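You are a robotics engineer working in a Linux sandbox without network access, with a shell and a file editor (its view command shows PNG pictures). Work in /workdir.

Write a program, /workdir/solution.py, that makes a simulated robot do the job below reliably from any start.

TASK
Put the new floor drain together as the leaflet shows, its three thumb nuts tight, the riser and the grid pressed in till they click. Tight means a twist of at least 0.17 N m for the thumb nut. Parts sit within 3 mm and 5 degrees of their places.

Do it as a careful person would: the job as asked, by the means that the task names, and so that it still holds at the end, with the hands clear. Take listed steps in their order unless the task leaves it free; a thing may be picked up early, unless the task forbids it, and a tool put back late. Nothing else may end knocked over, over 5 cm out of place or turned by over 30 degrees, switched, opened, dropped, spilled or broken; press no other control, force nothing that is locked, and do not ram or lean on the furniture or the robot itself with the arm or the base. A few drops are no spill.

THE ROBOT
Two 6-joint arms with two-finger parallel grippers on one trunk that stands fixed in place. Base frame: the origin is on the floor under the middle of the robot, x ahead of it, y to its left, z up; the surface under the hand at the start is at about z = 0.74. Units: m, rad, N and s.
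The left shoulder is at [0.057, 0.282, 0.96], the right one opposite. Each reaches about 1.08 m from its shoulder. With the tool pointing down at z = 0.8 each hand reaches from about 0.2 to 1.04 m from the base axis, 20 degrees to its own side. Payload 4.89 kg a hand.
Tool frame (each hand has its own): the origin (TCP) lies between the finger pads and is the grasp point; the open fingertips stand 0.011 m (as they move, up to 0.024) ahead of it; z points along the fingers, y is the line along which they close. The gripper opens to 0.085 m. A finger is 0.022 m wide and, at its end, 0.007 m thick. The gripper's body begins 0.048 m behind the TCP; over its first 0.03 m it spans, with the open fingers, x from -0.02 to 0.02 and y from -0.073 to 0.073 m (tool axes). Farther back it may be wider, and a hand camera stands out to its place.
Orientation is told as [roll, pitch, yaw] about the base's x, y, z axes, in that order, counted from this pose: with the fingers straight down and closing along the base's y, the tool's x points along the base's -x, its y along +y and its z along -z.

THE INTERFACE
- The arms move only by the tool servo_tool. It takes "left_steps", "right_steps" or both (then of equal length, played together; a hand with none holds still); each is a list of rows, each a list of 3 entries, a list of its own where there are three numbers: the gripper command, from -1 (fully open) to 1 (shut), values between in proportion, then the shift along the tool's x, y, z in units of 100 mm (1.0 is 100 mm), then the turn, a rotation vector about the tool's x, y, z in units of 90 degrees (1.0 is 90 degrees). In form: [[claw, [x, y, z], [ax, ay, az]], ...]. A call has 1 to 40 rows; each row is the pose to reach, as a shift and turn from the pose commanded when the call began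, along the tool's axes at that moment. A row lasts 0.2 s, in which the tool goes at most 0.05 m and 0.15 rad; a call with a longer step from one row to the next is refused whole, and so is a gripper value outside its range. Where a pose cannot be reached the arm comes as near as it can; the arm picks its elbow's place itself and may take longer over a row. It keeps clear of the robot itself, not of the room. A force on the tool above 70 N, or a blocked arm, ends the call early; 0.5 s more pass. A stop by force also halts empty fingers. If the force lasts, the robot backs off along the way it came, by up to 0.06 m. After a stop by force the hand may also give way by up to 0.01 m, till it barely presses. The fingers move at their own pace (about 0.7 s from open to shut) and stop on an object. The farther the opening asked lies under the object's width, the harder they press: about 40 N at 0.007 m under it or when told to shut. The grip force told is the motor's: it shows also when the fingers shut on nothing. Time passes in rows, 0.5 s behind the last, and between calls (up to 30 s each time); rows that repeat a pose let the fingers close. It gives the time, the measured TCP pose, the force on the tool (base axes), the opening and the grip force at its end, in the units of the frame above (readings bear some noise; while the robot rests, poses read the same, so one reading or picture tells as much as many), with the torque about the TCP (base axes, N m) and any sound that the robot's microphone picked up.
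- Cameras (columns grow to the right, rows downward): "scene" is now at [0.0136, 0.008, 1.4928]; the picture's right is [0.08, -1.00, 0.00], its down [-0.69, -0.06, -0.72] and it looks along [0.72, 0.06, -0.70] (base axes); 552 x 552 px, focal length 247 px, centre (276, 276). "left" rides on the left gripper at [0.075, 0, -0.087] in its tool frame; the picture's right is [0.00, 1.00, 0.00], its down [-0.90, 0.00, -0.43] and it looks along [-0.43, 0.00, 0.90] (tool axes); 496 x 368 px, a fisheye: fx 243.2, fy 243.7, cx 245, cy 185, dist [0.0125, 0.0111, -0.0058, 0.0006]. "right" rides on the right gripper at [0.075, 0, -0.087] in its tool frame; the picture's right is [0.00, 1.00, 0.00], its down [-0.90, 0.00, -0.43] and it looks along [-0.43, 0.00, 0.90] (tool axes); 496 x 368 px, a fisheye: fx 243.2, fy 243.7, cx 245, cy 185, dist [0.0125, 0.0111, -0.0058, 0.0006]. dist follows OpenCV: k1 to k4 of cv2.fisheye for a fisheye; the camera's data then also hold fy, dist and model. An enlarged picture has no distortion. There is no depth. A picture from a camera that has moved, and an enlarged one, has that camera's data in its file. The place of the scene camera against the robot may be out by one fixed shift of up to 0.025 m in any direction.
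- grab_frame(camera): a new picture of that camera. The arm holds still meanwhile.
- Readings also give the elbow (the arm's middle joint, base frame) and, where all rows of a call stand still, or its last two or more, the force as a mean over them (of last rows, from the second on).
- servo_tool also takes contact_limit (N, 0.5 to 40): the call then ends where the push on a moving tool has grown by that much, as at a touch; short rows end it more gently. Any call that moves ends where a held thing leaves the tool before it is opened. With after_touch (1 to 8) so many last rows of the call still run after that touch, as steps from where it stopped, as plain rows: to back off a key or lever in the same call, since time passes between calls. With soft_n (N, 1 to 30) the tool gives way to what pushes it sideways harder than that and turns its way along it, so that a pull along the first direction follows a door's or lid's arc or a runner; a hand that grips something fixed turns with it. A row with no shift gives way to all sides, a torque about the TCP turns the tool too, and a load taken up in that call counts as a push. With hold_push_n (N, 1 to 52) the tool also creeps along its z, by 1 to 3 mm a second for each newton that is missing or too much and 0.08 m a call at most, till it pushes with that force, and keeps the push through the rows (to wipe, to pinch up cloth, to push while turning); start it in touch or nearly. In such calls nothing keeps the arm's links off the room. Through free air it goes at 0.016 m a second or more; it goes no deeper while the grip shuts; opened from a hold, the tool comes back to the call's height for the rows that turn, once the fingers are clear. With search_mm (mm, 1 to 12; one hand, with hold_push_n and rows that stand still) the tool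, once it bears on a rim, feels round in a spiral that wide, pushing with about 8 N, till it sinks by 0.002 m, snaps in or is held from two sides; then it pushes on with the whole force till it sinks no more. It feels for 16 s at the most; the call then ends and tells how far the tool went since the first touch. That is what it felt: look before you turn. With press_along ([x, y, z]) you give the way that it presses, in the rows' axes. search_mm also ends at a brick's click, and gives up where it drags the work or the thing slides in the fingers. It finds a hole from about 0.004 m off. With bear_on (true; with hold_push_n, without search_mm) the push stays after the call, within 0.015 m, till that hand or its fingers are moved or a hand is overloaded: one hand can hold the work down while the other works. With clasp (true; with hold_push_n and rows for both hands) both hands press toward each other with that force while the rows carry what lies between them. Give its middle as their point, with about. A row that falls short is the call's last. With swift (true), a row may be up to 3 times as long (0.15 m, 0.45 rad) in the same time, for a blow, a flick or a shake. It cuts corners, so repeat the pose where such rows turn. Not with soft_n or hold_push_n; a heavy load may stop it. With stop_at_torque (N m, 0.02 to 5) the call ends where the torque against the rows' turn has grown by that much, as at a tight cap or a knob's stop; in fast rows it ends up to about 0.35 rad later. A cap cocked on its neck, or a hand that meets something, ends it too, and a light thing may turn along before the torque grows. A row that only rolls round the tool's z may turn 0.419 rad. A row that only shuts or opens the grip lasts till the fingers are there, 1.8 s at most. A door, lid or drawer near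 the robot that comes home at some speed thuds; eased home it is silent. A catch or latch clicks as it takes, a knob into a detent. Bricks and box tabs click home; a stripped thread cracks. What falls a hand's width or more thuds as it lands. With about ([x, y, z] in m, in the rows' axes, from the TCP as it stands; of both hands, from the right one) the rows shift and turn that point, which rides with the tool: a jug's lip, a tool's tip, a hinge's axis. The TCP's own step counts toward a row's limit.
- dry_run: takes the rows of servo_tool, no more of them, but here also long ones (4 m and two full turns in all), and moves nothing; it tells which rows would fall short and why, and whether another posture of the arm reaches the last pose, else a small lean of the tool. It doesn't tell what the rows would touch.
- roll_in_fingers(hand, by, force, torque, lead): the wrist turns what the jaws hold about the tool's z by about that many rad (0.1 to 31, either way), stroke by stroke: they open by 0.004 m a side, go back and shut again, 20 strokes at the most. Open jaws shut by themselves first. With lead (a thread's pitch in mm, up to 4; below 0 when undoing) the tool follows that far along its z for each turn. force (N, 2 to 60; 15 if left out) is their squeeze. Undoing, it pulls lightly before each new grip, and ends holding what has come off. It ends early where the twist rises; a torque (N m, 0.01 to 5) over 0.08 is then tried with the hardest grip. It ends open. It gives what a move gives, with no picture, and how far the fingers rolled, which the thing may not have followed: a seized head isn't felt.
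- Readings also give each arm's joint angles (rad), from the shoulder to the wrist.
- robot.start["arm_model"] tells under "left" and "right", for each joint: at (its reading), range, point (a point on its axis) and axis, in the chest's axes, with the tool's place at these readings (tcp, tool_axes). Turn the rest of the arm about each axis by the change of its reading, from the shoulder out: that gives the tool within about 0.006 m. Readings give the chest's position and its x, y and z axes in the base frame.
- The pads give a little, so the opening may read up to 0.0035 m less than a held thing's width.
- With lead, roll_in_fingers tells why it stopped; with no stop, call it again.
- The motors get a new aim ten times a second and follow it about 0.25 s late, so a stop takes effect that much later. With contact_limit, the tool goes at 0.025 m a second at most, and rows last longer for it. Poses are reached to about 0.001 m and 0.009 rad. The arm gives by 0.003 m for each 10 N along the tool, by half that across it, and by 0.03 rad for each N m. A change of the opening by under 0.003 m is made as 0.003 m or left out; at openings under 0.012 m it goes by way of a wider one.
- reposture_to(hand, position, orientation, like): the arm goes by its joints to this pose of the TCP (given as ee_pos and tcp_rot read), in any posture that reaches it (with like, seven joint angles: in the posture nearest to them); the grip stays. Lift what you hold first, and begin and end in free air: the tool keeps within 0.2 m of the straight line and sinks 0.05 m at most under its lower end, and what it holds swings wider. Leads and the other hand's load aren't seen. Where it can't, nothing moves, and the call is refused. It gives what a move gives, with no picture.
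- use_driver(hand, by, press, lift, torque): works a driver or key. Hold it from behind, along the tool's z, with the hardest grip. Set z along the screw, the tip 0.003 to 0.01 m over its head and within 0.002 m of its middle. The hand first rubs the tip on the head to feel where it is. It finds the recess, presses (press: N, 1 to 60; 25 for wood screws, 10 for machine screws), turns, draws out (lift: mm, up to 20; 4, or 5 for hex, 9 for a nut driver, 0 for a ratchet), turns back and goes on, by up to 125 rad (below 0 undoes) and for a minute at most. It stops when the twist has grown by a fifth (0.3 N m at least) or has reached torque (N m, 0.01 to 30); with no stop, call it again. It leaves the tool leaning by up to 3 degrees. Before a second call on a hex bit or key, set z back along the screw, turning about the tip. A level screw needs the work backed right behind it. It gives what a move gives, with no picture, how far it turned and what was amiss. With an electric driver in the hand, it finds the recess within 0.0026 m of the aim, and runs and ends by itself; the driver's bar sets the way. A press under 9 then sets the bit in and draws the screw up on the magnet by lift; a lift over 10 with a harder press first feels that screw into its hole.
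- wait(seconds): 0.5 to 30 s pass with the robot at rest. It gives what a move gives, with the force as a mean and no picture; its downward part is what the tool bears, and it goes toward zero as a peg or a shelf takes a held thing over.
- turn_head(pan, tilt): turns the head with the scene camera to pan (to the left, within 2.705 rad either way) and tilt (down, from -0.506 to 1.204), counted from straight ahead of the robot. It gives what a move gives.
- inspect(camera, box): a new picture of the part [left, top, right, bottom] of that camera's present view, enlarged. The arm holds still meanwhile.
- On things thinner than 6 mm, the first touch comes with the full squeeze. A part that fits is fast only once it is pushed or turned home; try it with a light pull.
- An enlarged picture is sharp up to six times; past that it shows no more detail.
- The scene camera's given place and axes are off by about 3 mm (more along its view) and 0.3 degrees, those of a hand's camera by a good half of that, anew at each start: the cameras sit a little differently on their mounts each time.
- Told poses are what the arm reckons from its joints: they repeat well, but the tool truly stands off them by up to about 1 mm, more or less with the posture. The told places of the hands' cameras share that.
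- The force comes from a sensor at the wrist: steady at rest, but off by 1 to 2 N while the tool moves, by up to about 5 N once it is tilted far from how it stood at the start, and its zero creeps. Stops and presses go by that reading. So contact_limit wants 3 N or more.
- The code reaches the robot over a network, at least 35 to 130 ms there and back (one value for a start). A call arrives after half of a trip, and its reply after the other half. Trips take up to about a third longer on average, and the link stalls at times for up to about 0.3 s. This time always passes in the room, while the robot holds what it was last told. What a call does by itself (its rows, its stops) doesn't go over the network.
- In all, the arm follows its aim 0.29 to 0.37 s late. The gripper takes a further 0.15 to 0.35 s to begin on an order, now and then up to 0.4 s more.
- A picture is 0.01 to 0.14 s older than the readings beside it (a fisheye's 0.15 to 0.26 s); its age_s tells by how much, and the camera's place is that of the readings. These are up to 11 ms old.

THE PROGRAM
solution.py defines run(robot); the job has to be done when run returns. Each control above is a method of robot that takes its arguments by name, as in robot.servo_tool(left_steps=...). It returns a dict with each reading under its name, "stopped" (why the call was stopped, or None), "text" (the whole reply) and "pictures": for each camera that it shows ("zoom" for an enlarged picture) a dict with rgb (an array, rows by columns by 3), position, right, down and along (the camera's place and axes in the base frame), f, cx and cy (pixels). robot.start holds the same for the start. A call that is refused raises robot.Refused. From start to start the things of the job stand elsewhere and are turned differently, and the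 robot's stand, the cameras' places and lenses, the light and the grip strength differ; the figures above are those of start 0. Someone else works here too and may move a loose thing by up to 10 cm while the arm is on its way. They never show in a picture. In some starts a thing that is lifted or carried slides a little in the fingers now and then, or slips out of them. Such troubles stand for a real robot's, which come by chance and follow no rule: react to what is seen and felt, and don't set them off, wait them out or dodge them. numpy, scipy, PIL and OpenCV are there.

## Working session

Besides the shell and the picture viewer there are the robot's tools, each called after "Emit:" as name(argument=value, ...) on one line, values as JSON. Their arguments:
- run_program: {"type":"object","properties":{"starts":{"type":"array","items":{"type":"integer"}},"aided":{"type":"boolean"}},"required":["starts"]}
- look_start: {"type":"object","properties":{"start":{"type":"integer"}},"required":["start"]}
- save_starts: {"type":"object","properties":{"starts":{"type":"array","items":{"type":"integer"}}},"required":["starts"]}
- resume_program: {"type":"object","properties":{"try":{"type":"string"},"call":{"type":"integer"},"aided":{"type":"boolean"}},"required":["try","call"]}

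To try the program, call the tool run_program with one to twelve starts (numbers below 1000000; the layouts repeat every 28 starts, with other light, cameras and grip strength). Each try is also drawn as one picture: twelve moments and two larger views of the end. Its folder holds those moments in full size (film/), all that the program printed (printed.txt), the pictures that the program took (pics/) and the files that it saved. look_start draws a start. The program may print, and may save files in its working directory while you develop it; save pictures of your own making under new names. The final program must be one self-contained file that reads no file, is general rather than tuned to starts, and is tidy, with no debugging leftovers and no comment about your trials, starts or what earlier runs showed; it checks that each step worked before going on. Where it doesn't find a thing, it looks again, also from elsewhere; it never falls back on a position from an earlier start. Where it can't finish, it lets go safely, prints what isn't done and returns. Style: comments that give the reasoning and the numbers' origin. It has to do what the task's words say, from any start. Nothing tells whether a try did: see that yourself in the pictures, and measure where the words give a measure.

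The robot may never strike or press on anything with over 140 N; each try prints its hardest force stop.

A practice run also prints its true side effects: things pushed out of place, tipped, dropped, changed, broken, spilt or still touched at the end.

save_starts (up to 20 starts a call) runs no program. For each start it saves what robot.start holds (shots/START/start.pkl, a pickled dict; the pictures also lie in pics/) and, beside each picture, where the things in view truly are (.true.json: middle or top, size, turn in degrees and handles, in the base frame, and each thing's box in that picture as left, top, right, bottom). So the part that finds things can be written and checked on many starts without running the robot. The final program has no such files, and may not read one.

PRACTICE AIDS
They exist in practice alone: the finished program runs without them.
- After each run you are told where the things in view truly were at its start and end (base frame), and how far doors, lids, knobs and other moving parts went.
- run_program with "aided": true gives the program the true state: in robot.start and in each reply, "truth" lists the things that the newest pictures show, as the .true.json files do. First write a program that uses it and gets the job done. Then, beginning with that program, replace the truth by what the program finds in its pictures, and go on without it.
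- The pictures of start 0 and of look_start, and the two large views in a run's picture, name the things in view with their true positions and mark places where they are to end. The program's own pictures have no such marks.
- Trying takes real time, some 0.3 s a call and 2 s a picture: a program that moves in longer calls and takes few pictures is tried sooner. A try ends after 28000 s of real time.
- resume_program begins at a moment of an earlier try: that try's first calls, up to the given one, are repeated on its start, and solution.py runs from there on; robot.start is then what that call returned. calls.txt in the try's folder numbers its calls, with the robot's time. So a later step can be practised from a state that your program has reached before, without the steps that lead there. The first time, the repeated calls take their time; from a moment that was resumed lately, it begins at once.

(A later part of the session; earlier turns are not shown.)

```bash
cd /workdir; ls; wc -l src/*.py; cat src/p5_job.py
```

```text
build.sh
dev
lg
pics
runs
shots
show.py
sm
solution.py
src
src_bak1
src_bak2
src_bak3
src_old
start0
  206 src/p1_head.py
  446 src/p2_vision.py
  208 src/p3_arm.py
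   83 src/p4_table.py
  853 src/p5_job.py
 1796 total


# ---------------------------------------------------------------- The job

class Job:
    def __init__(self, robot):
        self.link = Link(robot)
        self.arms = [Arm(self.link, 'left', 1), Arm(self.link, 'right', -1)]
        self.leader = self.arms[0]  # the arm that went over the table last
        self.pot = None
        self.leaflet = None
        self.loose = []
        self.rests = []
        self.room = None            # two corners of a box round all that lay on the table: surely table
        self.surveys = 0
        self.searches = 0           # blind searches since one last led to a part
        self.drags = 0
        self.calibrated = False
        self.outlet_known = False
        self.wary = False           # whether something may lie otherwise than is known
        self.fitted = []
        self.lifts = [None] * 3     # for each stud, how far its nut stands above the seat
        self.tight = []
        self.clicked = []
        self.first_sight = None     # where the held nut was seen, in the tool's frame, as it was gripped

    # ---- What stands where

    def seat(self, part, stud=0):
        return self.pot * Pose(part.seat * UP + (STUD_CIRCLE * heading(STUDS[stud]) if part is NUT else 0))

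    def studs(self):
        """The studs, and the nuts that are on them, with their poses."""
        seats = [self.seat(NUT, stud) for stud in range(3)]
        return ([(STUD, seat + -NUT.seat * UP) for seat in seats]
                + [(NUT, seat + lift * UP) for seat, lift in zip(seats, self.lifts) if lift is not None])

    def drain(self):
        """The parts of the drain so far, with their poses."""
        return [*((part, self.seat(part)) for part in (POT, *self.fitted) if part is not NUT),
                (OUTLET, self.pot * OUTLET_PLACE), *self.studs()]

    def lying(self, but=None):
        """The loose parts that no hand holds, with their poses."""
        left_out = [but, *(arm.load for arm in self.arms)]
        return [(thing.part, thing.pose) for thing in self.loose if thing not in left_out]

    def rods(self):
        """The leaflet as level rods, 3 cm apart, just behind its front."""
        if self.leaflet is None:
            return []
        return [(ROD, self.leaflet * Pose(point + [0.005, 0, 0], turn(np.array([np.pi / 2, 0, 0]))))
                for point in leaflet_face(0, np.arange(0.02, 0.3, 0.03))]

    def posts(self):
        """All that stands on the table, the leaflet aside."""
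        return posts_of([*(self.drain() if self.pot else []), *self.lying(), *self.rests])

    def skyline(self):
        """A height that clears the posts, and after a mishap even a clamp ring that stands on its edge."""
        return np.max(self.posts()[:, 2], initial=TABLE + (0.15 if self.wary else 0.095))

    @property
    def landmark(self):
        """The part that shows best where the drain stands."""
        return RING if RING in self.fitted else POT

    # ---- Moving about

    def other(self, arm):
        return self.arms[arm is self.arms[0]]

    def nearest_arm(self, place):
        return min(self.arms, key=lambda arm: apart(arm.base, place))

    def above(self, arm, tool, extra=0.0):
        """The pose, raised till hand and load are 1 cm over the skyline."""
        return arm.within_reach(tool + max(self.skyline() + 0.01 + extra - arm.undersides(tool)[:, 2].min(), 0) * UP)

    def travel(self, arm, goal, opening=None, settle=0):
        """Up, then over to the goal or to above it."""
        raised = self.above(arm, arm.tool)
        if raised.p[2] > arm.tool.p[2] + 0.004:
            arm.move(raised)
        if opening is not None:
            arm.aim_fingers(opening)
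        arm.move(self.above(arm, goal), settle=settle)

    def carry(self, arm, goal, settle=0):
        """Takes the load to the goal or to above it, low and round things, so that it can't fall far."""
        # The table counts as a wide post, for a load that swings lower on the way than at its ends.
        posts, steps = np.vstack([self.posts(), [0, 0, TABLE + 0.005, 9]]), np.arange(33)
        tools = arm.between(*(tool + (TABLE + 0.02 - arm.undersides(tool)[:, 2].min()) * UP
                              for tool in (arm.tool, goal)), steps / 32)
        discs = np.array([arm.undersides(tool) for tool in tools])
        way = goal.p - arm.tool.p
        sideways = heading(np.arctan2(way[1], way[0]) + np.pi / 2)

        def plan(corner, detour):
            """The way that bends aside at one step: its cost, its shifts and the rise that each stretch needs."""
            shifts = np.interp(steps, (0, corner, 32), (0, detour, 0))[:, None] * sideways
            path = discs + np.pad(shifts, ((0, 0), (0, 1)))[:, None]
            rises = headroom(path, posts)
            rises[-1] = max(rises[-1], goal.p[2] - tools[-1].p[2])
            lengths = apart(path[1:, -1], path[:-1, -1])
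            # It isn't worth coming down for less than 5 cm of the way.
            shortest = 1 + 2 * int(min(0.025 / (lengths.mean() + 1e-6), 31))
            rises = grey_closing(np.maximum(rises[1:], rises[:-1]), shortest)
            # A way 4 cm higher counts double; a nut that fell into the pot could not be got out again.
            risk = 1 + 25 * rises + 30 * (apart(path[1:, -1], self.pot.p) < 0.055) * (arm.load.part is NUT)
            bend = tools[corner] + shifts[corner]
            astray = detour and (self.inside(path[corner, -1]) < 0.02 or arm.stretch(bend) > STRETCH)
            return np.inf if astray else lengths @ risk + 0.1 * abs(detour), shifts, rises, corner * bool(detour)

        routes = [plan(corner, 0.03 * detour) for corner in (8, 16, 24) for detour in range(-7, 8)]
        _, shifts, rises, corner = min(routes, key=itemgetter(0))
        for _, stretch in groupby(steps[:-1], lambda step: (rises[step] > 0.008, step < corner)):
            stretch = list(stretch)
            for step in (stretch[0], stretch[-1] + 1):
                tool = arm.within_reach(tools[step] + shifts[step] + rises[stretch].max() * UP)
                if step == 32 or np.linalg.norm(tool.p - arm.tool.p) > 0.003:
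                    arm.move(tool, settle=settle * (step == 32))

    def inside(self, place):
        """How far a place lies inside the room; less than zero outside it."""
        return min(*(place[:2] - self.room[0]), *(self.room[1] - place[:2]))

    def before_leaflet(self, place):
        """How far a place lies before the leaflet's foot; infinitely far if it lies beside it."""
        behind, aside, _ = self.leaflet.inward(place) if self.leaflet else (0, 1, 0)
        return -behind if abs(aside) < 0.3 else np.inf

    def park(self, arm):
        if np.linalg.norm(arm.tool.p - arm.home.p) > 0.02:
            self.travel(arm, arm.home, OPEN)

    def engage(self, arm):
        """Gives this arm the table."""
        self.park(self.other(arm))
        self.leader = arm
        return arm

    def hover(self, arm, place, twist=0.0):
        """Takes the empty hand to where its camera looks down on the place from about 25 cm."""
        tool = arm.upright(np.array([*place[:2], TABLE + 0.17]), twist)
        tool, rods = self.above(arm, tool + 0.02 * tool.x, 0.04), tubes_of(self.rods())
        while clearance(arm.balls(tool, OPEN), rods) < 0.015:
            tool += -0.01 * self.leaflet.x
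        self.travel(arm, tool, OPEN, settle=1)

    # ---- Looking

    def spot(self, views, part, middle, reach):
        """The places where the part stands upright in whole views, the best fit first."""
        fits = [fit([view], part, place, ON_TABLE, 0.01) for view in views for place in view.find(part, middle, reach)]
        found = []
        for pose, quality in sorted(fits, key=lambda result: -result[1]):
            printed = self.before_leaflet(pose.p) < 0  # the leaflet has pictures of all the parts
            if quality > GOOD_FIT and not printed and all(apart(pose.p, other.p) > 0.02 for other in found):
                found.append(pose)
        return found

    def survey(self):
        """Finds the drain, and the parts whose places aren't known, from high above; each time from elsewhere."""
        aside = (0.2, 0.14, 0.3)[self.surveys % 3]
        self.surveys += 1
        views = []
        for arm in self.arms:  # from this height the two fisheyes take in all the table that the arms reach
            self.travel(arm, Pose([0.76, aside * arm.side, 1.18], hand_axes(0)), OPEN, settle=1)
        for arm in self.arms:  # the second picture looks farther ahead, to the leaflet
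            views.append(arm.look())
            arm.move(Pose([0.78, aside * arm.side, 1.18], hand_axes(0, np.array([0, -0.22, 0]))), settle=1)
            views.append(arm.look())
        self.leaflet = self.leaflet or find_leaflet(views)
        middle = np.array([0.8, 0, TABLE])
        for pose in self.spot(views, self.landmark, middle + self.landmark.seat * UP, 0.6)[:1]:
            if self.pot is None or apart(pose.p, self.pot.p) > 0.006:  # more than such a view's error
                self.pot = Pose([*pose.p[:2], TABLE], self.pot.R if self.pot else np.eye(3))
                self.outlet_known = False
        if self.pot is None:
            raise Mishap('the pot is not to be seen')
        # Whatever shows within the drain's outline is no loose part.
        block = Part('drain', ((0, 0.05, 0, 0.05), (0, 0.078, 0.05, 0.092 if NUT in self.fitted else 0.06)))
        for view in views:
            view.screens = [(block, self.pot)]
        for part in dict.fromkeys(ORDER):
            if self.missing(part):
                known = [pose for other, pose in self.lying() if other is part]
                poses = self.spot(views, part, middle + REST.height * UP * (part in (SEAL, RING)), 0.6)
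                poses = [pose for pose in poses if all(apart(pose.p, other.p) > 0.02 for other in known)]
                self.loose += [Thing(part, pose, self.room is None) for pose in poses[:self.missing(part)]]
        if self.room is None:
            self.rests = [(REST, Pose([*pose.p[:2], TABLE])) for part, pose in self.lying() if part in (SEAL, RING)]
            places = [pose.p[:2] for _, pose in [*self.lying(), (POT, self.pot)]]
            # The table's near edge may be right before the nearest part; its other edges are farther off.
            self.room = np.array([np.min(places, 0) - [0, 0.08], np.max(places, 0) + 0.08])
        for part in ORDER[len(self.fitted):][:1]:  # the part that is due may have fallen, and lie any way up
            if self.missing(part):
                for view in views:
                    view.screens = [*self.drain(), *self.lying(), *self.rods()]
                places = search(views, part, self.room + [[-0.06], [0.06]])[:2]
                # In the drain or under its flange, it may not show from afar.
                places[1:1] = [self.seat(part, stud) for stud in range(ORDER.count(part))]
                self.loose.append(Thing(part, places[self.searches % len(places)], False))
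                self.searches += 1

    def missing(self, part):
        return ORDER.count(part) - self.fitted.count(part) - sum(thing.part is part for thing in self.loose)

    def locate(self, thing):
        """Measures a thing that may lie any way up, from three sides; once more if it lay off to one side."""
        part = thing.part
        for _ in range(2):
            middle, screens, views = part.middle(thing.pose), [*self.drain(), *self.lying(thing)], []
            arm = self.engage(self.nearest_arm(middle))
            for twist in (1.7, -1.7, 0):
                self.hover(arm, middle, twist * arm.side)
                views.append(arm.look(part, Pose(middle - part.height / 2 * UP), screens, 0.05))
            thing.pose, quality = discern(views, part, thing.pose)
            if quality < 0.25 or apart(part.middle(thing.pose), middle) < 0.03:  # nothing there, or well in view
                break
        # The sieve casts its colour on the riser's wall, which blurs its edge; a nut on its side glints.
        blurred = part is SIEVE and apart(thing.pose.p, self.pot.p) < 0.01
        if quality < (0.35 if blurred else 0.42 if part is NUT else GOOD_FIT):
            self.loose.remove(thing)
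            if quality > 0.1:  # a scrap of it shows
                self.make_room(thing)
            raise Mishap(f'the {part.name} is not where it was last seen')
        thing.pose, thing.sure, self.searches = views[-1].align(part, thing.pose), True, 0

    def sight(self, arm, part, pose, spread, screens):
        """Measures a part that is expected at the pose, or was shifted from there.

        Returns its pose and the enlarged view, or twice None. The enlarged view has a margin of 14 mm;
        the whole view is searched 14 cm round, as someone may move a thing by 10 cm.
        """
        for _ in range(2):
            view = arm.look(part, pose, screens)
            found, quality = fit([view], part, pose, spread, 0.006)
            if quality > GOOD_FIT and apart(found.p, pose.p) < 0.014:
                return found, view
            others = [other for kind, other in screens if kind is part]
            places = [place for place in self.spot([arm.look(screens=screens)], part, pose.p, 0.14)
                      if all(apart(place.p, other.p) > 0.02 for other in others)]
            if not places:
                break
            pose = Pose(min(places[:1 + 2 * (part is NUT)], key=lambda place: apart(place.p, pose.p)).p, pose.R)
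        return None, None

    def sight_drain(self, arm):
        """Measures the drain's place and turn from where the hand is; returns the view."""
        mark = self.landmark
        screens = [(part, pose) for part, pose in self.drain() if part in (RISER, NUT)] + self.lying()
        pose, view = self.sight(arm, mark, self.seat(mark), LEVEL if self.calibrated else ANY_HEIGHT, screens)
        if pose is None:
            raise Mishap('the pot is not where it was')
        view.screens = [screen for screen in view.screens if screen[0] is not NUT or screen not in screens]
        # A stud shows 16 mm of its side over the flange, 5 mm over the ring; its top is chamfered by 1 mm.
        lifts, side = list(zip(STUDS, self.lifts)), 0.016 if mark is POT else 0.005
        bare = [(stud, STUD.height - 0.001, STUD.radius, side) for stud, lift in lifts if lift is None]
        nuts = [(stud, NUT.seat + lift + NUT.height, NUT.radius, 0) for stud, lift in lifts if lift is not None]
        pot = pose + -mark.seat * UP
        moved = apart(pot.p, self.pot.p)
        self.outlet_known &= bool(moved < 0.012)  # the hands' own work shifts it less than that
        turned, strength = view.align_pins(pot, bare + nuts, np.pi / 3 if self.outlet_known else np.pi)
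< truncated lines 288-558 >
...option.p - tool.p) + 0.2 * apart(load, arm.load.pose.p)
                    + 2 * sum(covers(*screen, camera.eye, load + edge).mean() for screen in screens)
                    - 0.5 * min(camera.shows(rim).mean(), 0.9) - 0.3 * camera.shows(studs).mean())

        shifts = np.arange(-0.15, 0.16, 0.03)
        return best_of([arm.within_reach(tool + shift) for shift in product(shifts, shifts, (0, 0.05))], cost) or tool

    def line_up(self, arm, stud):
        """Measures load and drain from one place near the seat, so that the camera's errors cancel.

        Returns the tool's pose for fitting, or None if the load has to be taken anew.
        """
        tool = self.plan_fit(arm, stud)
        if tool:
            self.carry(arm, self.vantage(arm, self.above(arm, tool)), settle=1)
            if self.check_hold(arm):
                self.sight_drain(arm)
                return self.plan_fit(arm, stud)
        return None

    def lower(self, arm, tool):
        """Lowers the load by touch; returns whether it came to rest on its seat."""
        part = arm.load.part
        self.travel(arm, tool)
        arm.move(tool + (part.entry + 0.006) * UP, settle=3)
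        idle = arm.read('wrist_force')[2]
        arm.move(tool + -0.004 * UP, touch=4)  # contact_limit wants 3 N or more
        return arm.tool.p[2] - tool.p[2] < part.slack and (part is not NUT or self.catch_thread(arm, idle))

    def bring(self, thing, stud=0):
        """Takes the thing to its seat; returns the arm, which still holds it."""
        part, arm = thing.part, None
        for _ in range(6):
            takers = [arm for arm in self.arms if self.can_fit(arm, part, stud)]
            if not takers:
                raise Mishap(f'the seat of the {part.name} is out of reach')
            if not thing.sure:
                self.locate(thing)
            arm = arm or self.pick(thing, takers)
            tool = arm in takers and self.line_up(arm, stud)
            if tool and self.lower(arm, tool):
                return arm
            if not tool or part is NUT:  # other parts are lined up once more as they are held
                self.set_down(arm, takers)
                arm = None
        raise Mishap(f'the {part.name} does not go onto its seat')

    def is_seated(self, thing):
        """Whether a part that was just measured sits on its seat: within the task's 3 mm, and 4 of its 5 degrees."""
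        part, pose = thing.part, thing.pose
        if apart(pose.p, self.pot.p) > 0.025 or abs(pose.p[2] - TABLE - part.seat) > 0.003 or pose.tilt > 0.07:
            return False
        if part is RING:  # it hides the pot, but can lie level at that height only with the studs through it
            return True
        self.over_drain(self.engage(self.leader))  # the pot may have been nudged
        return apart(pose.p, self.pot.p) < 0.003

    def fit_part(self, part):
        """Puts cup, seal, ring, riser or sieve in place, unless it is seen to be there."""
        thing = self.find_loose(part)[0]
        for _ in range(4):
            if self.is_seated(thing):
                self.loose.remove(thing)
                self.fitted.append(part)
                return
            self.bring(thing).release()
            thing.pose, thing.sure = self.seat(part), False
            self.locate(thing)
        raise Mishap(f'the {part.name} does not stay on its seat')

    def press(self, arm, part):
        """Pushes down till the part clicks, which takes up to 30 N."""
        for force in (22, 32, 42):
            if self.link.clicks <= len(self.clicked):
                arm.push_down(force)
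        if self.link.clicks <= len(self.clicked):
            raise Mishap(f'the {part.name} does not click in')
        self.clicked.append(part)
        print(f'The {part.name} has clicked in.')
        self.link.clicks = len(self.clicked)

    def press_riser(self):
        """The open fingers stand just on the riser's rim, one on each side, so the push is straight."""
        arm = self.engage(self.nearest_arm(self.pot.p))
        self.over_drain(arm)
        tool = arm.upright(self.seat(RISER).p + (RISER.height + fingertip(OPEN)) * UP)
        arm.move(tool + 0.012 * UP)
        arm.move(tool + -0.002 * UP, touch=5)
        self.press(arm, RISER)

    def fit_grid(self):
        thing = self.find_loose(GRID)[0]
        arm = self.bring(thing)
        self.press(arm, GRID)
        self.loose.remove(thing)
        self.fitted.append(GRID)
        arm.release()

    def find_loose(self, part):
        things = [thing for thing in self.loose if thing.part is part]
        if not things:
            raise Mishap(f'no loose {part.name} is to be seen')
        return things

    # ---- The thumb nuts (24 mm wide: openings of 18 or 19 mm hold one, 34 or 36 mm pass round it)

    def catch_thread(self, arm, idle):
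        """Turns the nut by one stroke; returns whether a light pull then shows that it holds.

        The first strokes stop at 0.06 N m, before the nut can take the loose pot far round with it.
        """
        arm.roll(arm.twist(arm.tool) + TWIST, 0.018, stop_at_torque=0.06)
        level = arm.tool
        for lift in (0.004, 0.007):
            arm.move(level + lift * UP, settle=3)
            if idle - arm.read('wrist_force')[2] > 1.2:  # tipping the pot takes about 2 N
                arm.move(level)
                return True
        return False

    def count_started(self, thing, stud):
        self.loose.remove(thing)
        self.fitted.append(NUT)
        self.lifts[stud] = 0.004

    def sight_nut(self, arm, stud):
        """Measures a started nut; one that isn't upright on its stud counts as loose again."""
        expected = self.seat(NUT, stud) + self.lifts[stud] * UP
        view = arm.look(NUT, expected)
        pose, quality = fit([view], NUT, expected, LEVEL, 0.005)
        if quality < GOOD_FIT or apart(pose.p, expected.p) > 0.005 or view.bore(pose) < -0.5:
            self.lifts[stud] = None
            self.fitted.remove(NUT)
            self.loose.append(Thing(NUT, expected, False))
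            raise Mishap('a nut is not to be seen on its stud')
        return pose

    def start_nut(self):
        """Sets a nut on a free stud and gives it two strokes, which leave it 4 mm above its seat."""
        def effort(thing, stud):
            """The length of the way; much more where no one hand, upright, reaches both its ends."""
            ends = np.array([thing.pose.p, self.seat(NUT, stud).p])
            return apart(*ends) + 10 * min(np.maximum(apart(arm.base, ends), 0.89).sum() for arm in self.arms)

        free = [stud for stud in range(3) if self.lifts[stud] is None]
        thing, stud = min(product(self.find_loose(NUT), free), key=lambda pair: effort(*pair))
        if thing.pose.p[2] > TABLE + RING.seat and thing.pose.tilt < 0.15:
            self.over_drain(self.engage(self.leader))
            if apart(thing.pose.p, self.seat(NUT, stud).p) < 0.007:  # beside the stud it would be 11 mm off
                return self.count_started(thing, stud)
        arm = self.bring(thing, stud)
        arm.load = None
        self.count_started(thing, stud)
        arm.roll(arm.twist(arm.tool) - TWIST, 0.034)
        arm.roll(2 * TWIST, 0.019, stop_at_torque=0.06)
        arm.set_fingers(0.034)
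        self.over_drain(arm)  # the light pot may have swung round the stud
        self.sight_nut(arm, stud)

    def plan_steady(self, helper, worker, tool):
        """A pose in which the helper's fingertips bear on the ring, clear of the worker's turning hand."""
        swept = np.vstack([worker.balls(pose, 0.034) for pose in (tool.spun(angle) for angle in around(16))]
                          + [worker.balls(pose, OPEN)
                             for pose in worker.between(worker.home, tool + 0.04 * UP, np.linspace(0, 1, 12))])
        tubes = tubes_of([*self.studs(), *self.lying(), *self.rods()])

        def cost(option):
            balls = helper.balls(option, 0.02)
            gap = np.min(np.linalg.norm(balls[:, None, :3] - swept[:, :3], axis=2) - balls[:, 3:] - swept[:, 3])
            return burden(helper, option, 0.02, tubes) + 0.05 / min(gap, 0.05) if gap > 0.005 else np.inf

        options = []
        for angle, swing, lean in product(around(24), np.linspace(-0.9, 0.9, 7), (0.6, 0.75)):
            # Pressed near its inner edge, over the pot's wall, the drain doesn't tip.
            contact = self.pot.outward(0.056 * heading(angle) + (RING.seat + RING.height) * UP)
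            outward = self.pot.yaw + angle + swing
            axes = hand_axes(outward + np.pi, lean * heading(outward + np.pi / 2))
            options.append(Pose(contact - axes @ [0.011, 0, 0.024], axes))
        return best_of(options, cost)

    def tighten(self, stud):
        """One hand holds the light pot down, which would else spin, while the other tightens the nut."""
        def on_nut(arm, nut):
            return arm.upright(nut.p + (0.006 + fingertip(NUT.grips[0].width)) * UP)

        def nut():
            return self.seat(NUT, stud) + self.lifts[stud] * UP

        planned = self.pot
        for worker in sorted(self.arms, key=lambda arm: arm.side * (self.pot.p[1] - nut().p[1])):
            helper = self.other(worker)
            steady = self.can_fit(worker, NUT, stud) and self.plan_steady(helper, worker, on_nut(worker, nut()))
            if steady:
                break
        else:
            raise Mishap('the pot cannot be steadied')
        expected = nut()
        self.over_drain(self.engage(helper))
        if apart(nut().p, expected.p) > 0.008 or not self.outlet_known:
            return  # the pot stands otherwise than the plan had it, so the step is planned anew
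        steady = self.pot * planned.inverse() * steady
        self.travel(helper, steady, 0.02)
        helper.move(steady + 0.008 * UP)
        helper.move(steady + -0.004 * UP, touch=4)
        if abs(helper.tool.p[2] - steady.p[2]) > 0.005:
            raise Mishap('the fingers did not come to bear on the ring')
        helper.push_down(12, bear_on=True)  # friction under the fingers and the pot then holds against 0.3 N m
        self.leader = worker
        self.travel(worker, on_nut(worker, nut()) + 0.04 * UP, 0.05, settle=1)
        pose = self.sight_nut(worker, stud)
        worker.aim_fingers(0.036)
        worker.move(on_nut(worker, pose), touch=5)
        self.lifts[stud] = 0.002
        torque = self.turn_tight(worker)
        worker.set_fingers(0.036)
        if torque < 0.22:  # the 0.17 asked for, and a margin for the sensor
            raise Mishap('a nut does not come tight')
        self.lifts[stud] = 0.0
        self.tight.append(stud)
        print(f'A thumb nut is tight, at {torque:.2f} N m.')
        worker.move(on_nut(worker, pose) + 0.04 * UP)
        for arm in (worker, helper):
            self.park(arm)

    def turn_tight(self, arm):
        """Runs the nut down and tightens it; returns the torque at the end.

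        The aim is 0.28 N m: well over the 0.17 asked for, and under the 0.36 at which the fingers slip.
        """
        for _ in range(8):  # a stroke is most of a turn, and at most six turns remain
            arm.roll(arm.twist(arm.tool) - TWIST, 0.034)
            zero = arm.read('wrist_torque')[2]
            if arm.roll(2 * TWIST, 0, stop_at_torque=0.13)['stopped']:
                break
        if arm.twist(arm.tool) < -0.5:  # too little of the wrist's range is left
            arm.roll(-3, 0.034)
        angle = 0.4
        for _ in range(8):  # the torque grows by about 0.12 N m a radian as the seal is squeezed
            arm.roll(min(angle, arm.twist(arm.tool) + TWIST), 0)
            torque = arm.read('wrist_torque')[2] - zero
            if torque > 0.25:
                break
            angle = np.clip((0.28 - torque) / 0.12, 0.15, 0.6)
        return torque

    # ---- The whole

    def to_do(self):
        """The steps that remain, in their order: what each is called, and how it is done."""
        steps = [(f'fit the {part.name}', partial(self.fit_part, part))
                 for part in (CUP, SEAL, RING) if part not in self.fitted]
        steps += [('start a thumb nut', self.start_nut)] * self.lifts.count(None)
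        steps += [('tighten a thumb nut', partial(self.tighten, stud)) for stud in range(3) if stud not in self.tight]
        steps += [('fit the riser', partial(self.fit_part, RISER))] * (RISER not in self.fitted)
        steps += [('press the riser in', self.press_riser)] * (RISER not in self.clicked)
        steps += [('fit the sieve', partial(self.fit_part, SIEVE))] * (SIEVE not in self.fitted)
        return steps + [('press the grid in', self.fit_grid)] * (GRID not in self.fitted)

    def work(self):
        """Does what remains of the job."""
        self.survey()
        if not self.calibrated:
            self.calibrate()
        for _ in range(40):  # thirteen steps, each of which may have to be planned anew
            if not self.to_do():
                break
            for thing in [thing for thing in self.loose if not thing.sure]:
                self.locate(thing)
            self.wary = False
            if self.outlet_known:
                self.slide_drain()
            _, step = self.to_do()[0]
            (step if self.outlet_known else self.find_outlet)()
        for arm in self.arms:
            self.park(arm)

    def free_hands(self):
        """Puts down what is held and parks both arms, the one that came last first."""
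        for arm in (self.leader, self.other(self.leader)):
            if arm.load in self.loose:
                self.set_down(arm, self.arms)
            elif arm.read('finger_force') > 5:
                arm.load = None
                arm.set_fingers(min(arm.opening + 0.009, OPEN))
            self.park(arm)

    def run(self):
        """Works till the job is done, or till one step has gone wrong ten times."""
        setbacks = []  # how many steps remained at each mishap
        while setbacks.count(len(self.to_do())) < 10:
            try:
                if setbacks:
                    self.free_hands()
                self.work()
                break
            except Mishap as mishap:
                print(f'Looking afresh: {mishap}.')
                setbacks.append(len(self.to_do()))
                self.wary = True
        if self.to_do():
            self.give_up()
        else:
            print('The drain is put together.')

    def give_up(self):
        with suppress(Mishap):
            self.free_hands()
        for arm in self.arms:
            if arm.load:  # there was no way to a free spot, so it is lowered gently onto what is beneath it
                with suppress(Mishap):
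                    arm.move(arm.tool + -0.2 * UP, touch=4)
                    arm.release()
                    self.park(arm)
        print('Not done: ' + ', '.join(name for name, _ in self.to_do()) + '.')


def run(robot):
    Job(robot).run()
```

```bash
cd /workdir; sed -n 280,565p src/p5_job.py
```

```text
    def find_outlet(self):
        """The studs give the pot's turn but for a third of the circle; the outlet settles which."""
        def sharpness(pot):
            covering = [(part, pose) for part, pose in self.drain() if part in (POT, RING, RISER)] + self.lying()
            edges = np.concatenate([view.outlet_edges(pot, covering) for view in views])
            return edges.sum() / (len(edges) + 10)  # a handful of points proves little

        arm = self.engage(self.nearest_arm(self.pot.p))
        views = [self.over_drain(arm, -1.8 * arm.side)]
        self.outlet_known = True  # till the pot is seen to move
        views += [self.over_drain(arm, twist * arm.side) for twist in (0, 1.8)]
        self.pot = max((self.pot.spun(angle) for angle in around(3)), key=sharpness)

    def calibrate(self):
        """Finds how far each camera sits off its told place: that error turns with the hand, the pot doesn't."""
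        for arm in self.arms:
            self.engage(arm)
            turns, places = [], []
            for twist in (1.8, 0, -1.8):
                view = self.over_drain(arm, twist * arm.side)
                turns.append(arm.tool.R)
                places.append(fit([view], POT, self.pot, ANY_HEIGHT, 0.002)[0].p - TABLE * UP)
            system = np.vstack([np.hstack([-R, np.eye(3)[:, :2]]) for R in turns])
            solution = np.linalg.lstsq(system, np.concatenate(places), rcond=None)[0]
            if np.abs(system @ solution - np.concatenate(places)).max() > 0.0015:  # told poses are good to 1 mm
                raise Mishap('the pot moved while it was measured')
            arm.offset = arm.offset + solution[:3]
            self.pot = Pose([*solution[3:], TABLE], self.pot.R)
        self.calibrated = True

    # ---- Picking up and putting down

    def plan_grip(self, thing, takers, obstacles):
        """The arm, the grip, the tool's pose and the fingers' opening for taking the thing.

        Best is a hold with which one of the takers can fit it at once; next, one in which it can be
        stood upright on the table to be taken again. Shunned are what has failed before, brushing a rest
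        and a shallow grip. The weights only set that order, on the scale of burden.
        """
        part, tubes = thing.part, tubes_of(obstacles)
        own, rests = tubes_of([(part, thing.pose)]), [tubes_of([rest]) for rest in self.rests]
        # The shallow grip that fits seal or ring would pinch off one that lies aslant and can give way.
        grips = part.grips[1:] if part in (SEAL, RING) and thing.pose.tilt > 0.25 else part.grips

        def cost(option):
            arm, grip, tool, opening, lean = option
            total = burden(arm, tool, opening, tubes, 2.6 * (part is NUT))  # a nut needs the wrist wound back
            if total == np.inf:
                return total
            balls = arm.balls(tool, opening)
            swept = np.vstack([balls - [*(back * tool.z), 0] for back in (0, 0.015, 0.03)])
            if (clearance(swept, own) < 0.0005 or clearance(swept, tubes) < 0
                    or arm.stretch(tool + -0.03 * tool.z) > STRETCH):
                return np.inf
            direct = arm in takers and grip is part.grips[0] and lean <= part.lean
            stands = np.min(thing.pose.inward(balls[16:-3, :3])[:, 2] - balls[16:-3, 3]) > 0.002 and lean < MOST_SLANT
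            likeness = sum(np.exp(-np.sum((tool.p - miss.p) ** 2) / 0.03 ** 2 - np.sum((tool.R - miss.R) ** 2))
                           for miss in thing.misses)
            return (total + 2 * apart(arm.base, tool.p) + 4 * min(lean, 1.6) ** 2 + 8 * max(lean - 1.6, 0)
                    + 5 * (not direct) + 4 * (not stands) + 8 * likeness
                    + 6 * sum(clearance(balls, rest) < 0.003 for rest in rests) - 300 * min(grip.sink, 0.006))

        for play in (0.016, 0.008):  # how much wider than the thing the fingers open; less in a tight place
            best = best_of([(arm, grip, tool, grip.width + play, lean) for grip in grips
                            for tool, lean in ways_to_hold(part, thing.pose, grip) for arm in self.arms], cost)
            if best:
                return best[:4]
        thing.sure = False
        self.make_room(thing)
        raise Mishap(f'there is no way to take hold of the {part.name}')

    def pick(self, thing, takers):
        """Takes the thing and returns the arm that holds it."""
        part = thing.part
        for _ in range(4):
            others = [*self.drain(), *self.lying(thing)]
            arm, grip, tool, opening = self.plan_grip(thing, takers, others + self.rods())
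            thing.misses.append(tool)
            self.travel(self.engage(arm), tool + -0.03 * tool.z, OPEN, settle=1)
            expected = thing.pose
            # What lies aslant or in the drain has just been measured, and better than one view can.
            if expected.tilt < 0.02 and apart(expected.p, self.pot.p) > 0.05:
                pose, view = self.sight(arm, part, expected, ANY_HEIGHT if part in (SEAL, RING) else LEVEL, others)
                if pose is None:
                    thing.sure = False
                    raise Mishap(f'the {part.name} is not where it was')
                thing.pose = view.align(part, pose)
            if apart(expected.p, thing.pose.p) < 0.012:  # else it was moved, and the grip is planned anew
                self.grasp(arm, thing, grip, tool + (thing.pose.p - expected.p), opening)
                thing.misses.clear()
                return arm
            thing.misses.pop()
        raise Mishap(f'the {part.name} does not stay put')

    def grasp(self, arm, thing, grip, tool, opening):
        """Goes in along the fingers and shuts them on the thing."""
        thing.sure = False
        arm.aim_fingers(opening)
        arm.move(arm.within_reach(tool + -0.03 * tool.z), settle=1)
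        arm.move(tool, touch=5)
        if np.linalg.norm(arm.tool.p - tool.p) > 0.002:
            raise Mishap(f'the fingers met something on their way to the {thing.part.name}')
        arm.set_fingers(0)
        if not max(grip.width - 0.004, 0.0006) < arm.opening < grip.width + 0.005:  # the pads give by 3.5 mm
            raise Mishap(f'the fingers missed the {thing.part.name}')
        # The fingers centre the thing along y; along x and z it stays where it was.
        hold = tool.inverse() * thing.pose + arm.tool.inward(tool.p) * [1, 0, 1]
        if grip.cant:  # they also square its faces up, turning it about the pinch
            pinch = Pose((fingertip(grip.width) - grip.sink) * UP)
            hold = pinch * Pose((0, 0, 0), turn(np.cross(hold.z, [0, np.sign(hold.z[1]), 0]))) * pinch.inverse() * hold
        arm.load, arm.grip, arm.hold = thing, grip, hold
        thing.pose, thing.sure = arm.tool * hold, True
        if thing.part is NUT:
            self.first_sight = self.sight_load(arm, ON_TABLE)[0]

    def sight_load(self, arm, spread):
        """The load's pose in the tool's frame as the camera sees it, and the quality of that fit."""
        part, pose = arm.load.part, arm.load.pose
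        view = arm.look(part, pose)
        pose, quality = fit([view], part, pose, spread, 0.005)
        return arm.tool.inverse() * (view.align_holes(pose) if part is RING else pose), quality

    def check_hold(self, arm):
        """Measures how the load sits in the fingers; returns whether it can be fitted like that."""
        part = arm.load.part
        if part is NUT:
            # The fingers hide much of a nut, which biases its fit; the change since the grip is free of that.
            # Its thread finds the stud from little more than a millimetre off.
            return np.linalg.norm(self.sight_load(arm, ON_TABLE)[0].p - self.first_sight.p) < 0.0012
        hold, quality = self.sight_load(arm, IN_HAND)
        if quality > 0.4:  # less than a good fit, as the fingers hide part of the outline
            arm.hold, arm.load.pose = hold, arm.tool * hold
        return quality > 0.4

    def free_spots(self, arm, takers):
        """Places on the table for the arm's load that one of the takers reaches; near and roomy ones first."""
        posts, radius, spots = self.posts(), arm.load.part.radius, []
        for x, y in product(np.arange(0.5, 1.0, 0.015), np.arange(-0.55, 0.55, 0.015)):
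            place = np.array([x, y, TABLE])
            gap = np.min(apart(posts, place) - posts[:, 3]) - radius
            # An upright hand reaches 0.918 m from its base; 0.87 leaves room for a grip on the far side.
            reached = min(apart(taker.base, place) for taker in takers) < 0.87 and apart(arm.base, place) < 0.918
            gap = min(gap, self.inside(place), self.before_leaflet(place) - radius)
            if gap > 0.003 and reached:
                # Room counts up to 6 cm, which the open fingers need.
                spots.append((apart(place, arm.load.pose.p) - 6 * min(gap, 0.06), place))
        return [place for _, place in sorted(spots, key=itemgetter(0))[:200:5]]

    def plan_rest(self, arm, takers):
        """The tool's pose that sets the load on a free spot, as upright as the hand can hold it."""
        part, lean = arm.load.part, arm.hold.inverse().lean
        tubes = tubes_of([*self.drain(), *self.lying(), *self.rods(), *self.rests])
        for share, place in product(np.linspace(0, 1, 16), self.free_spots(arm, takers)):
            pose = Pose((0, 0, 0), turn(-share * lean))
            pose += -np.array([*part.middle(pose)[:2], bounds(part, pose)[4]])
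            tool = best_of([Pose(place, turn(angle * UP)) * pose * arm.hold.inverse() for angle in around(24)],
                           lambda tool: burden(arm, tool, arm.grip.width + 0.01, tubes))
            if tool:
                return tool
        return None

    def set_down(self, arm, takers):
        """Puts the load down where one of the takers can get it, failing that where any hand can."""
        thing, tool = arm.load, self.plan_rest(arm, takers) or self.plan_rest(arm, self.arms)
        if tool is None:
            raise Mishap(f'there is no free spot for the {thing.part.name}')
        self.carry(arm, tool)
        arm.move(tool + -0.004 * UP, touch=4)
        arm.release()
        planned = tool * arm.hold
        # Let go aslant or from a makeshift grip, it may topple.
        thing.sure = planned.tilt < 0.01 and arm.hold.slant < 0.3 and arm.grip is thing.part.grips[0]
        if planned.tilt < 0.01:
            thing.pose = Pose(planned.p)
        arm.move(arm.within_reach(arm.tool + -0.03 * arm.tool.z))

    def make_room(self, thing):
        """Slides the drain away from a thing that lies on the table so near that the flange covers it."""
        x, y, _, radius, bottom = bounds(thing.part, thing.pose)
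        if bottom < TABLE + 0.01 and POT.tubes[0][1] < apart(np.array([x, y]), self.pot.p) < radius + 0.11:
            self.slide_drain(thing)

    def slide_drain(self, crowded=None):
        """Slides the drain, no farther than needed, to where both hands reach its middle and one each stud.

        Of the hand's reach of 0.918 m, 0.895 is used. A crowded thing gets 6 cm of room for the fingers.
        """
        studs = np.array([self.seat(NUT, stud).p for stud in range(3)])

        def shortfall(shift):
            room = apart(crowded.pose.p, self.pot.p + shift) - POT.radius - crowded.part.radius if crowded else 1
            return (sum(max(apart(arm.base, self.pot.p + shift) - 0.895, 0) for arm in self.arms)
                    + sum(max(min(apart(arm.base, stud) for arm in self.arms) - 0.895, 0) for stud in studs + shift)
                    + max(0.06 - room, 0))

        def cost(shift):
            path = body + np.linspace(0.1, 1, 10)[:, None, None] * [*shift, 0]
            gap = np.min(apart(path[..., None, :], posts) - path[..., 3:] - posts[:, 3], initial=1.0)
            if gap < 0.006 or self.inside(self.pot.p + shift) < min(self.inside(self.pot.p), 0.03):
                return np.inf
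            return np.linalg.norm(shift) + 8 * shortfall(shift) + 2 * max(0.025 - gap, 0)

        if shortfall(0) < 0.008 or self.drags == 5:
            return
        posts = posts_of(self.lying(crowded) + self.rests)
        body = posts_of([(POT, self.pot), (OUTLET, self.pot * OUTLET_PLACE)])
        shift = best_of([np.array([x, y, 0]) for x, y in product(np.arange(-0.15, 0.151, 0.005), repeat=2)], cost)
        if shift is None or shortfall(shift) > shortfall(0) - 0.005:
            return
        self.drags += 1
        self.over_drain(self.engage(self.nearest_arm(self.pot.p)))
        handle = Thing(*((RISER, self.seat(RISER)) if RISER in self.fitted else (POT, self.pot)))
        passed = [(part, pose + -share * shift) for part, pose in self.lying() + self.rods() for share in (0, 0.5, 1)]
        arm, grip, tool, opening = self.plan_grip(handle, self.arms, passed + self.studs())
        self.travel(self.engage(arm), tool + -0.03 * tool.z)
        self.grasp(arm, handle, grip, tool, opening)
        arm.move(tool + shift + 0.001 * UP, pace=0.008)
        self.pot += shift
        arm.release()
        self.over_drain(arm)

    # ---- Fitting the parts

    def can_fit(self, arm, part, stud=0):
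        """Whether the hand, upright, reaches the part's seat."""
        return any(arm.stretch(tool + 0.03 * UP) < STRETCH
                   for tool, _ in ways_to_hold(part, self.seat(part, stud), part.grips[0], [0]))

    def plan_fit(self, arm, stud):
        """The tool's pose that puts the load on its seat; None if it can't be fitted as it is held."""
        part = arm.load.part
        if arm.grip is not part.grips[0] or arm.hold.slant > part.lean + 0.06:
            return None
        tools = [self.seat(part, stud).spun(angle) * arm.hold.inverse() for angle in around(part.turns)]
        if part is NUT:
            return best_of(tools, lambda tool: abs(arm.twist(tool) - 2.6))
        tubes = tubes_of([*self.studs(), *self.lying(), *self.rods()])
        return best_of(tools, lambda tool: burden(arm, tool, arm.grip.width + 0.009, tubes))

    def vantage(self, arm, tool):
        """A pose of the hand near the given one from which the drain's rim and studs show past the load."""
        rim = self.pot.outward(0.082 * heading(around(36)) + 0.06 * UP)
        tops = self.pot.outward(STUD_CIRCLE * heading(STUDS) + STUD.height * UP)
        studs = np.vstack([tops + 0.006 * way for way in (*heading(around(4)), -2 * UP)])
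        rods, screens = tubes_of(self.rods()), [(part, pose) for part, pose in self.drain() if part is RISER]
        # The grid's edge doesn't show against the riser, which has its colour.
        edge = np.vstack([(arm.load.part.radius + beyond) * heading(around(24)) for beyond in (-0.008, 0.005)])

        def cost(option):
            """In metres of way; a clear view is worth more than any of the shifts."""
            load = (option * arm.hold).p
            over_mouth = arm.load.part is NUT and apart(load, self.pot.p) < 0.06
            if over_mouth or clearance(arm.balls(option, OPEN), rods) < 0.005:
                return np.inf
            camera = arm.camera(option, screens)
            return (np.linalg.norm(option.p - tool.p) + 0.2 * apart(load, arm.load.pose.p)
                    + 2 * sum(covers(*screen, camera.eye, load + edge).mean() for screen in screens)
                    - 0.5 * min(camera.shows(rim).mean(), 0.9) - 0.3 * camera.shows(studs).mean())

        shifts = np.arange(-0.15, 0.16, 0.03)
        return best_of([arm.within_reach(tool + shift) for shift in product(shifts, shifts, (0, 0.05))], cost) or tool

    def line_up(self, arm, stud):
        """Measures load and drain from one place near the seat, so that the camera's errors cancel.

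        Returns the tool's pose for fitting, or None if the load has to be taken anew.
        """
        tool = self.plan_fit(arm, stud)
        if tool:
            self.carry(arm, self.vantage(arm, self.above(arm, tool)), settle=1)
            if self.check_hold(arm):
                self.sight_drain(arm)
                return self.plan_fit(arm, stud)
        return None

    def lower(self, arm, tool):
        """Lowers the load by touch; returns whether it came to rest on its seat."""
        part = arm.load.part
        self.travel(arm, tool)
        arm.move(tool + (part.entry + 0.006) * UP, settle=3)
        idle = arm.read('wrist_force')[2]
        arm.move(tool + -0.004 * UP, touch=4)  # contact_limit wants 3 N or more
        return arm.tool.p[2] - tool.p[2] < part.slack and (part is not NUT or self.catch_thread(arm, idle))

    def bring(self, thing, stud=0):
```

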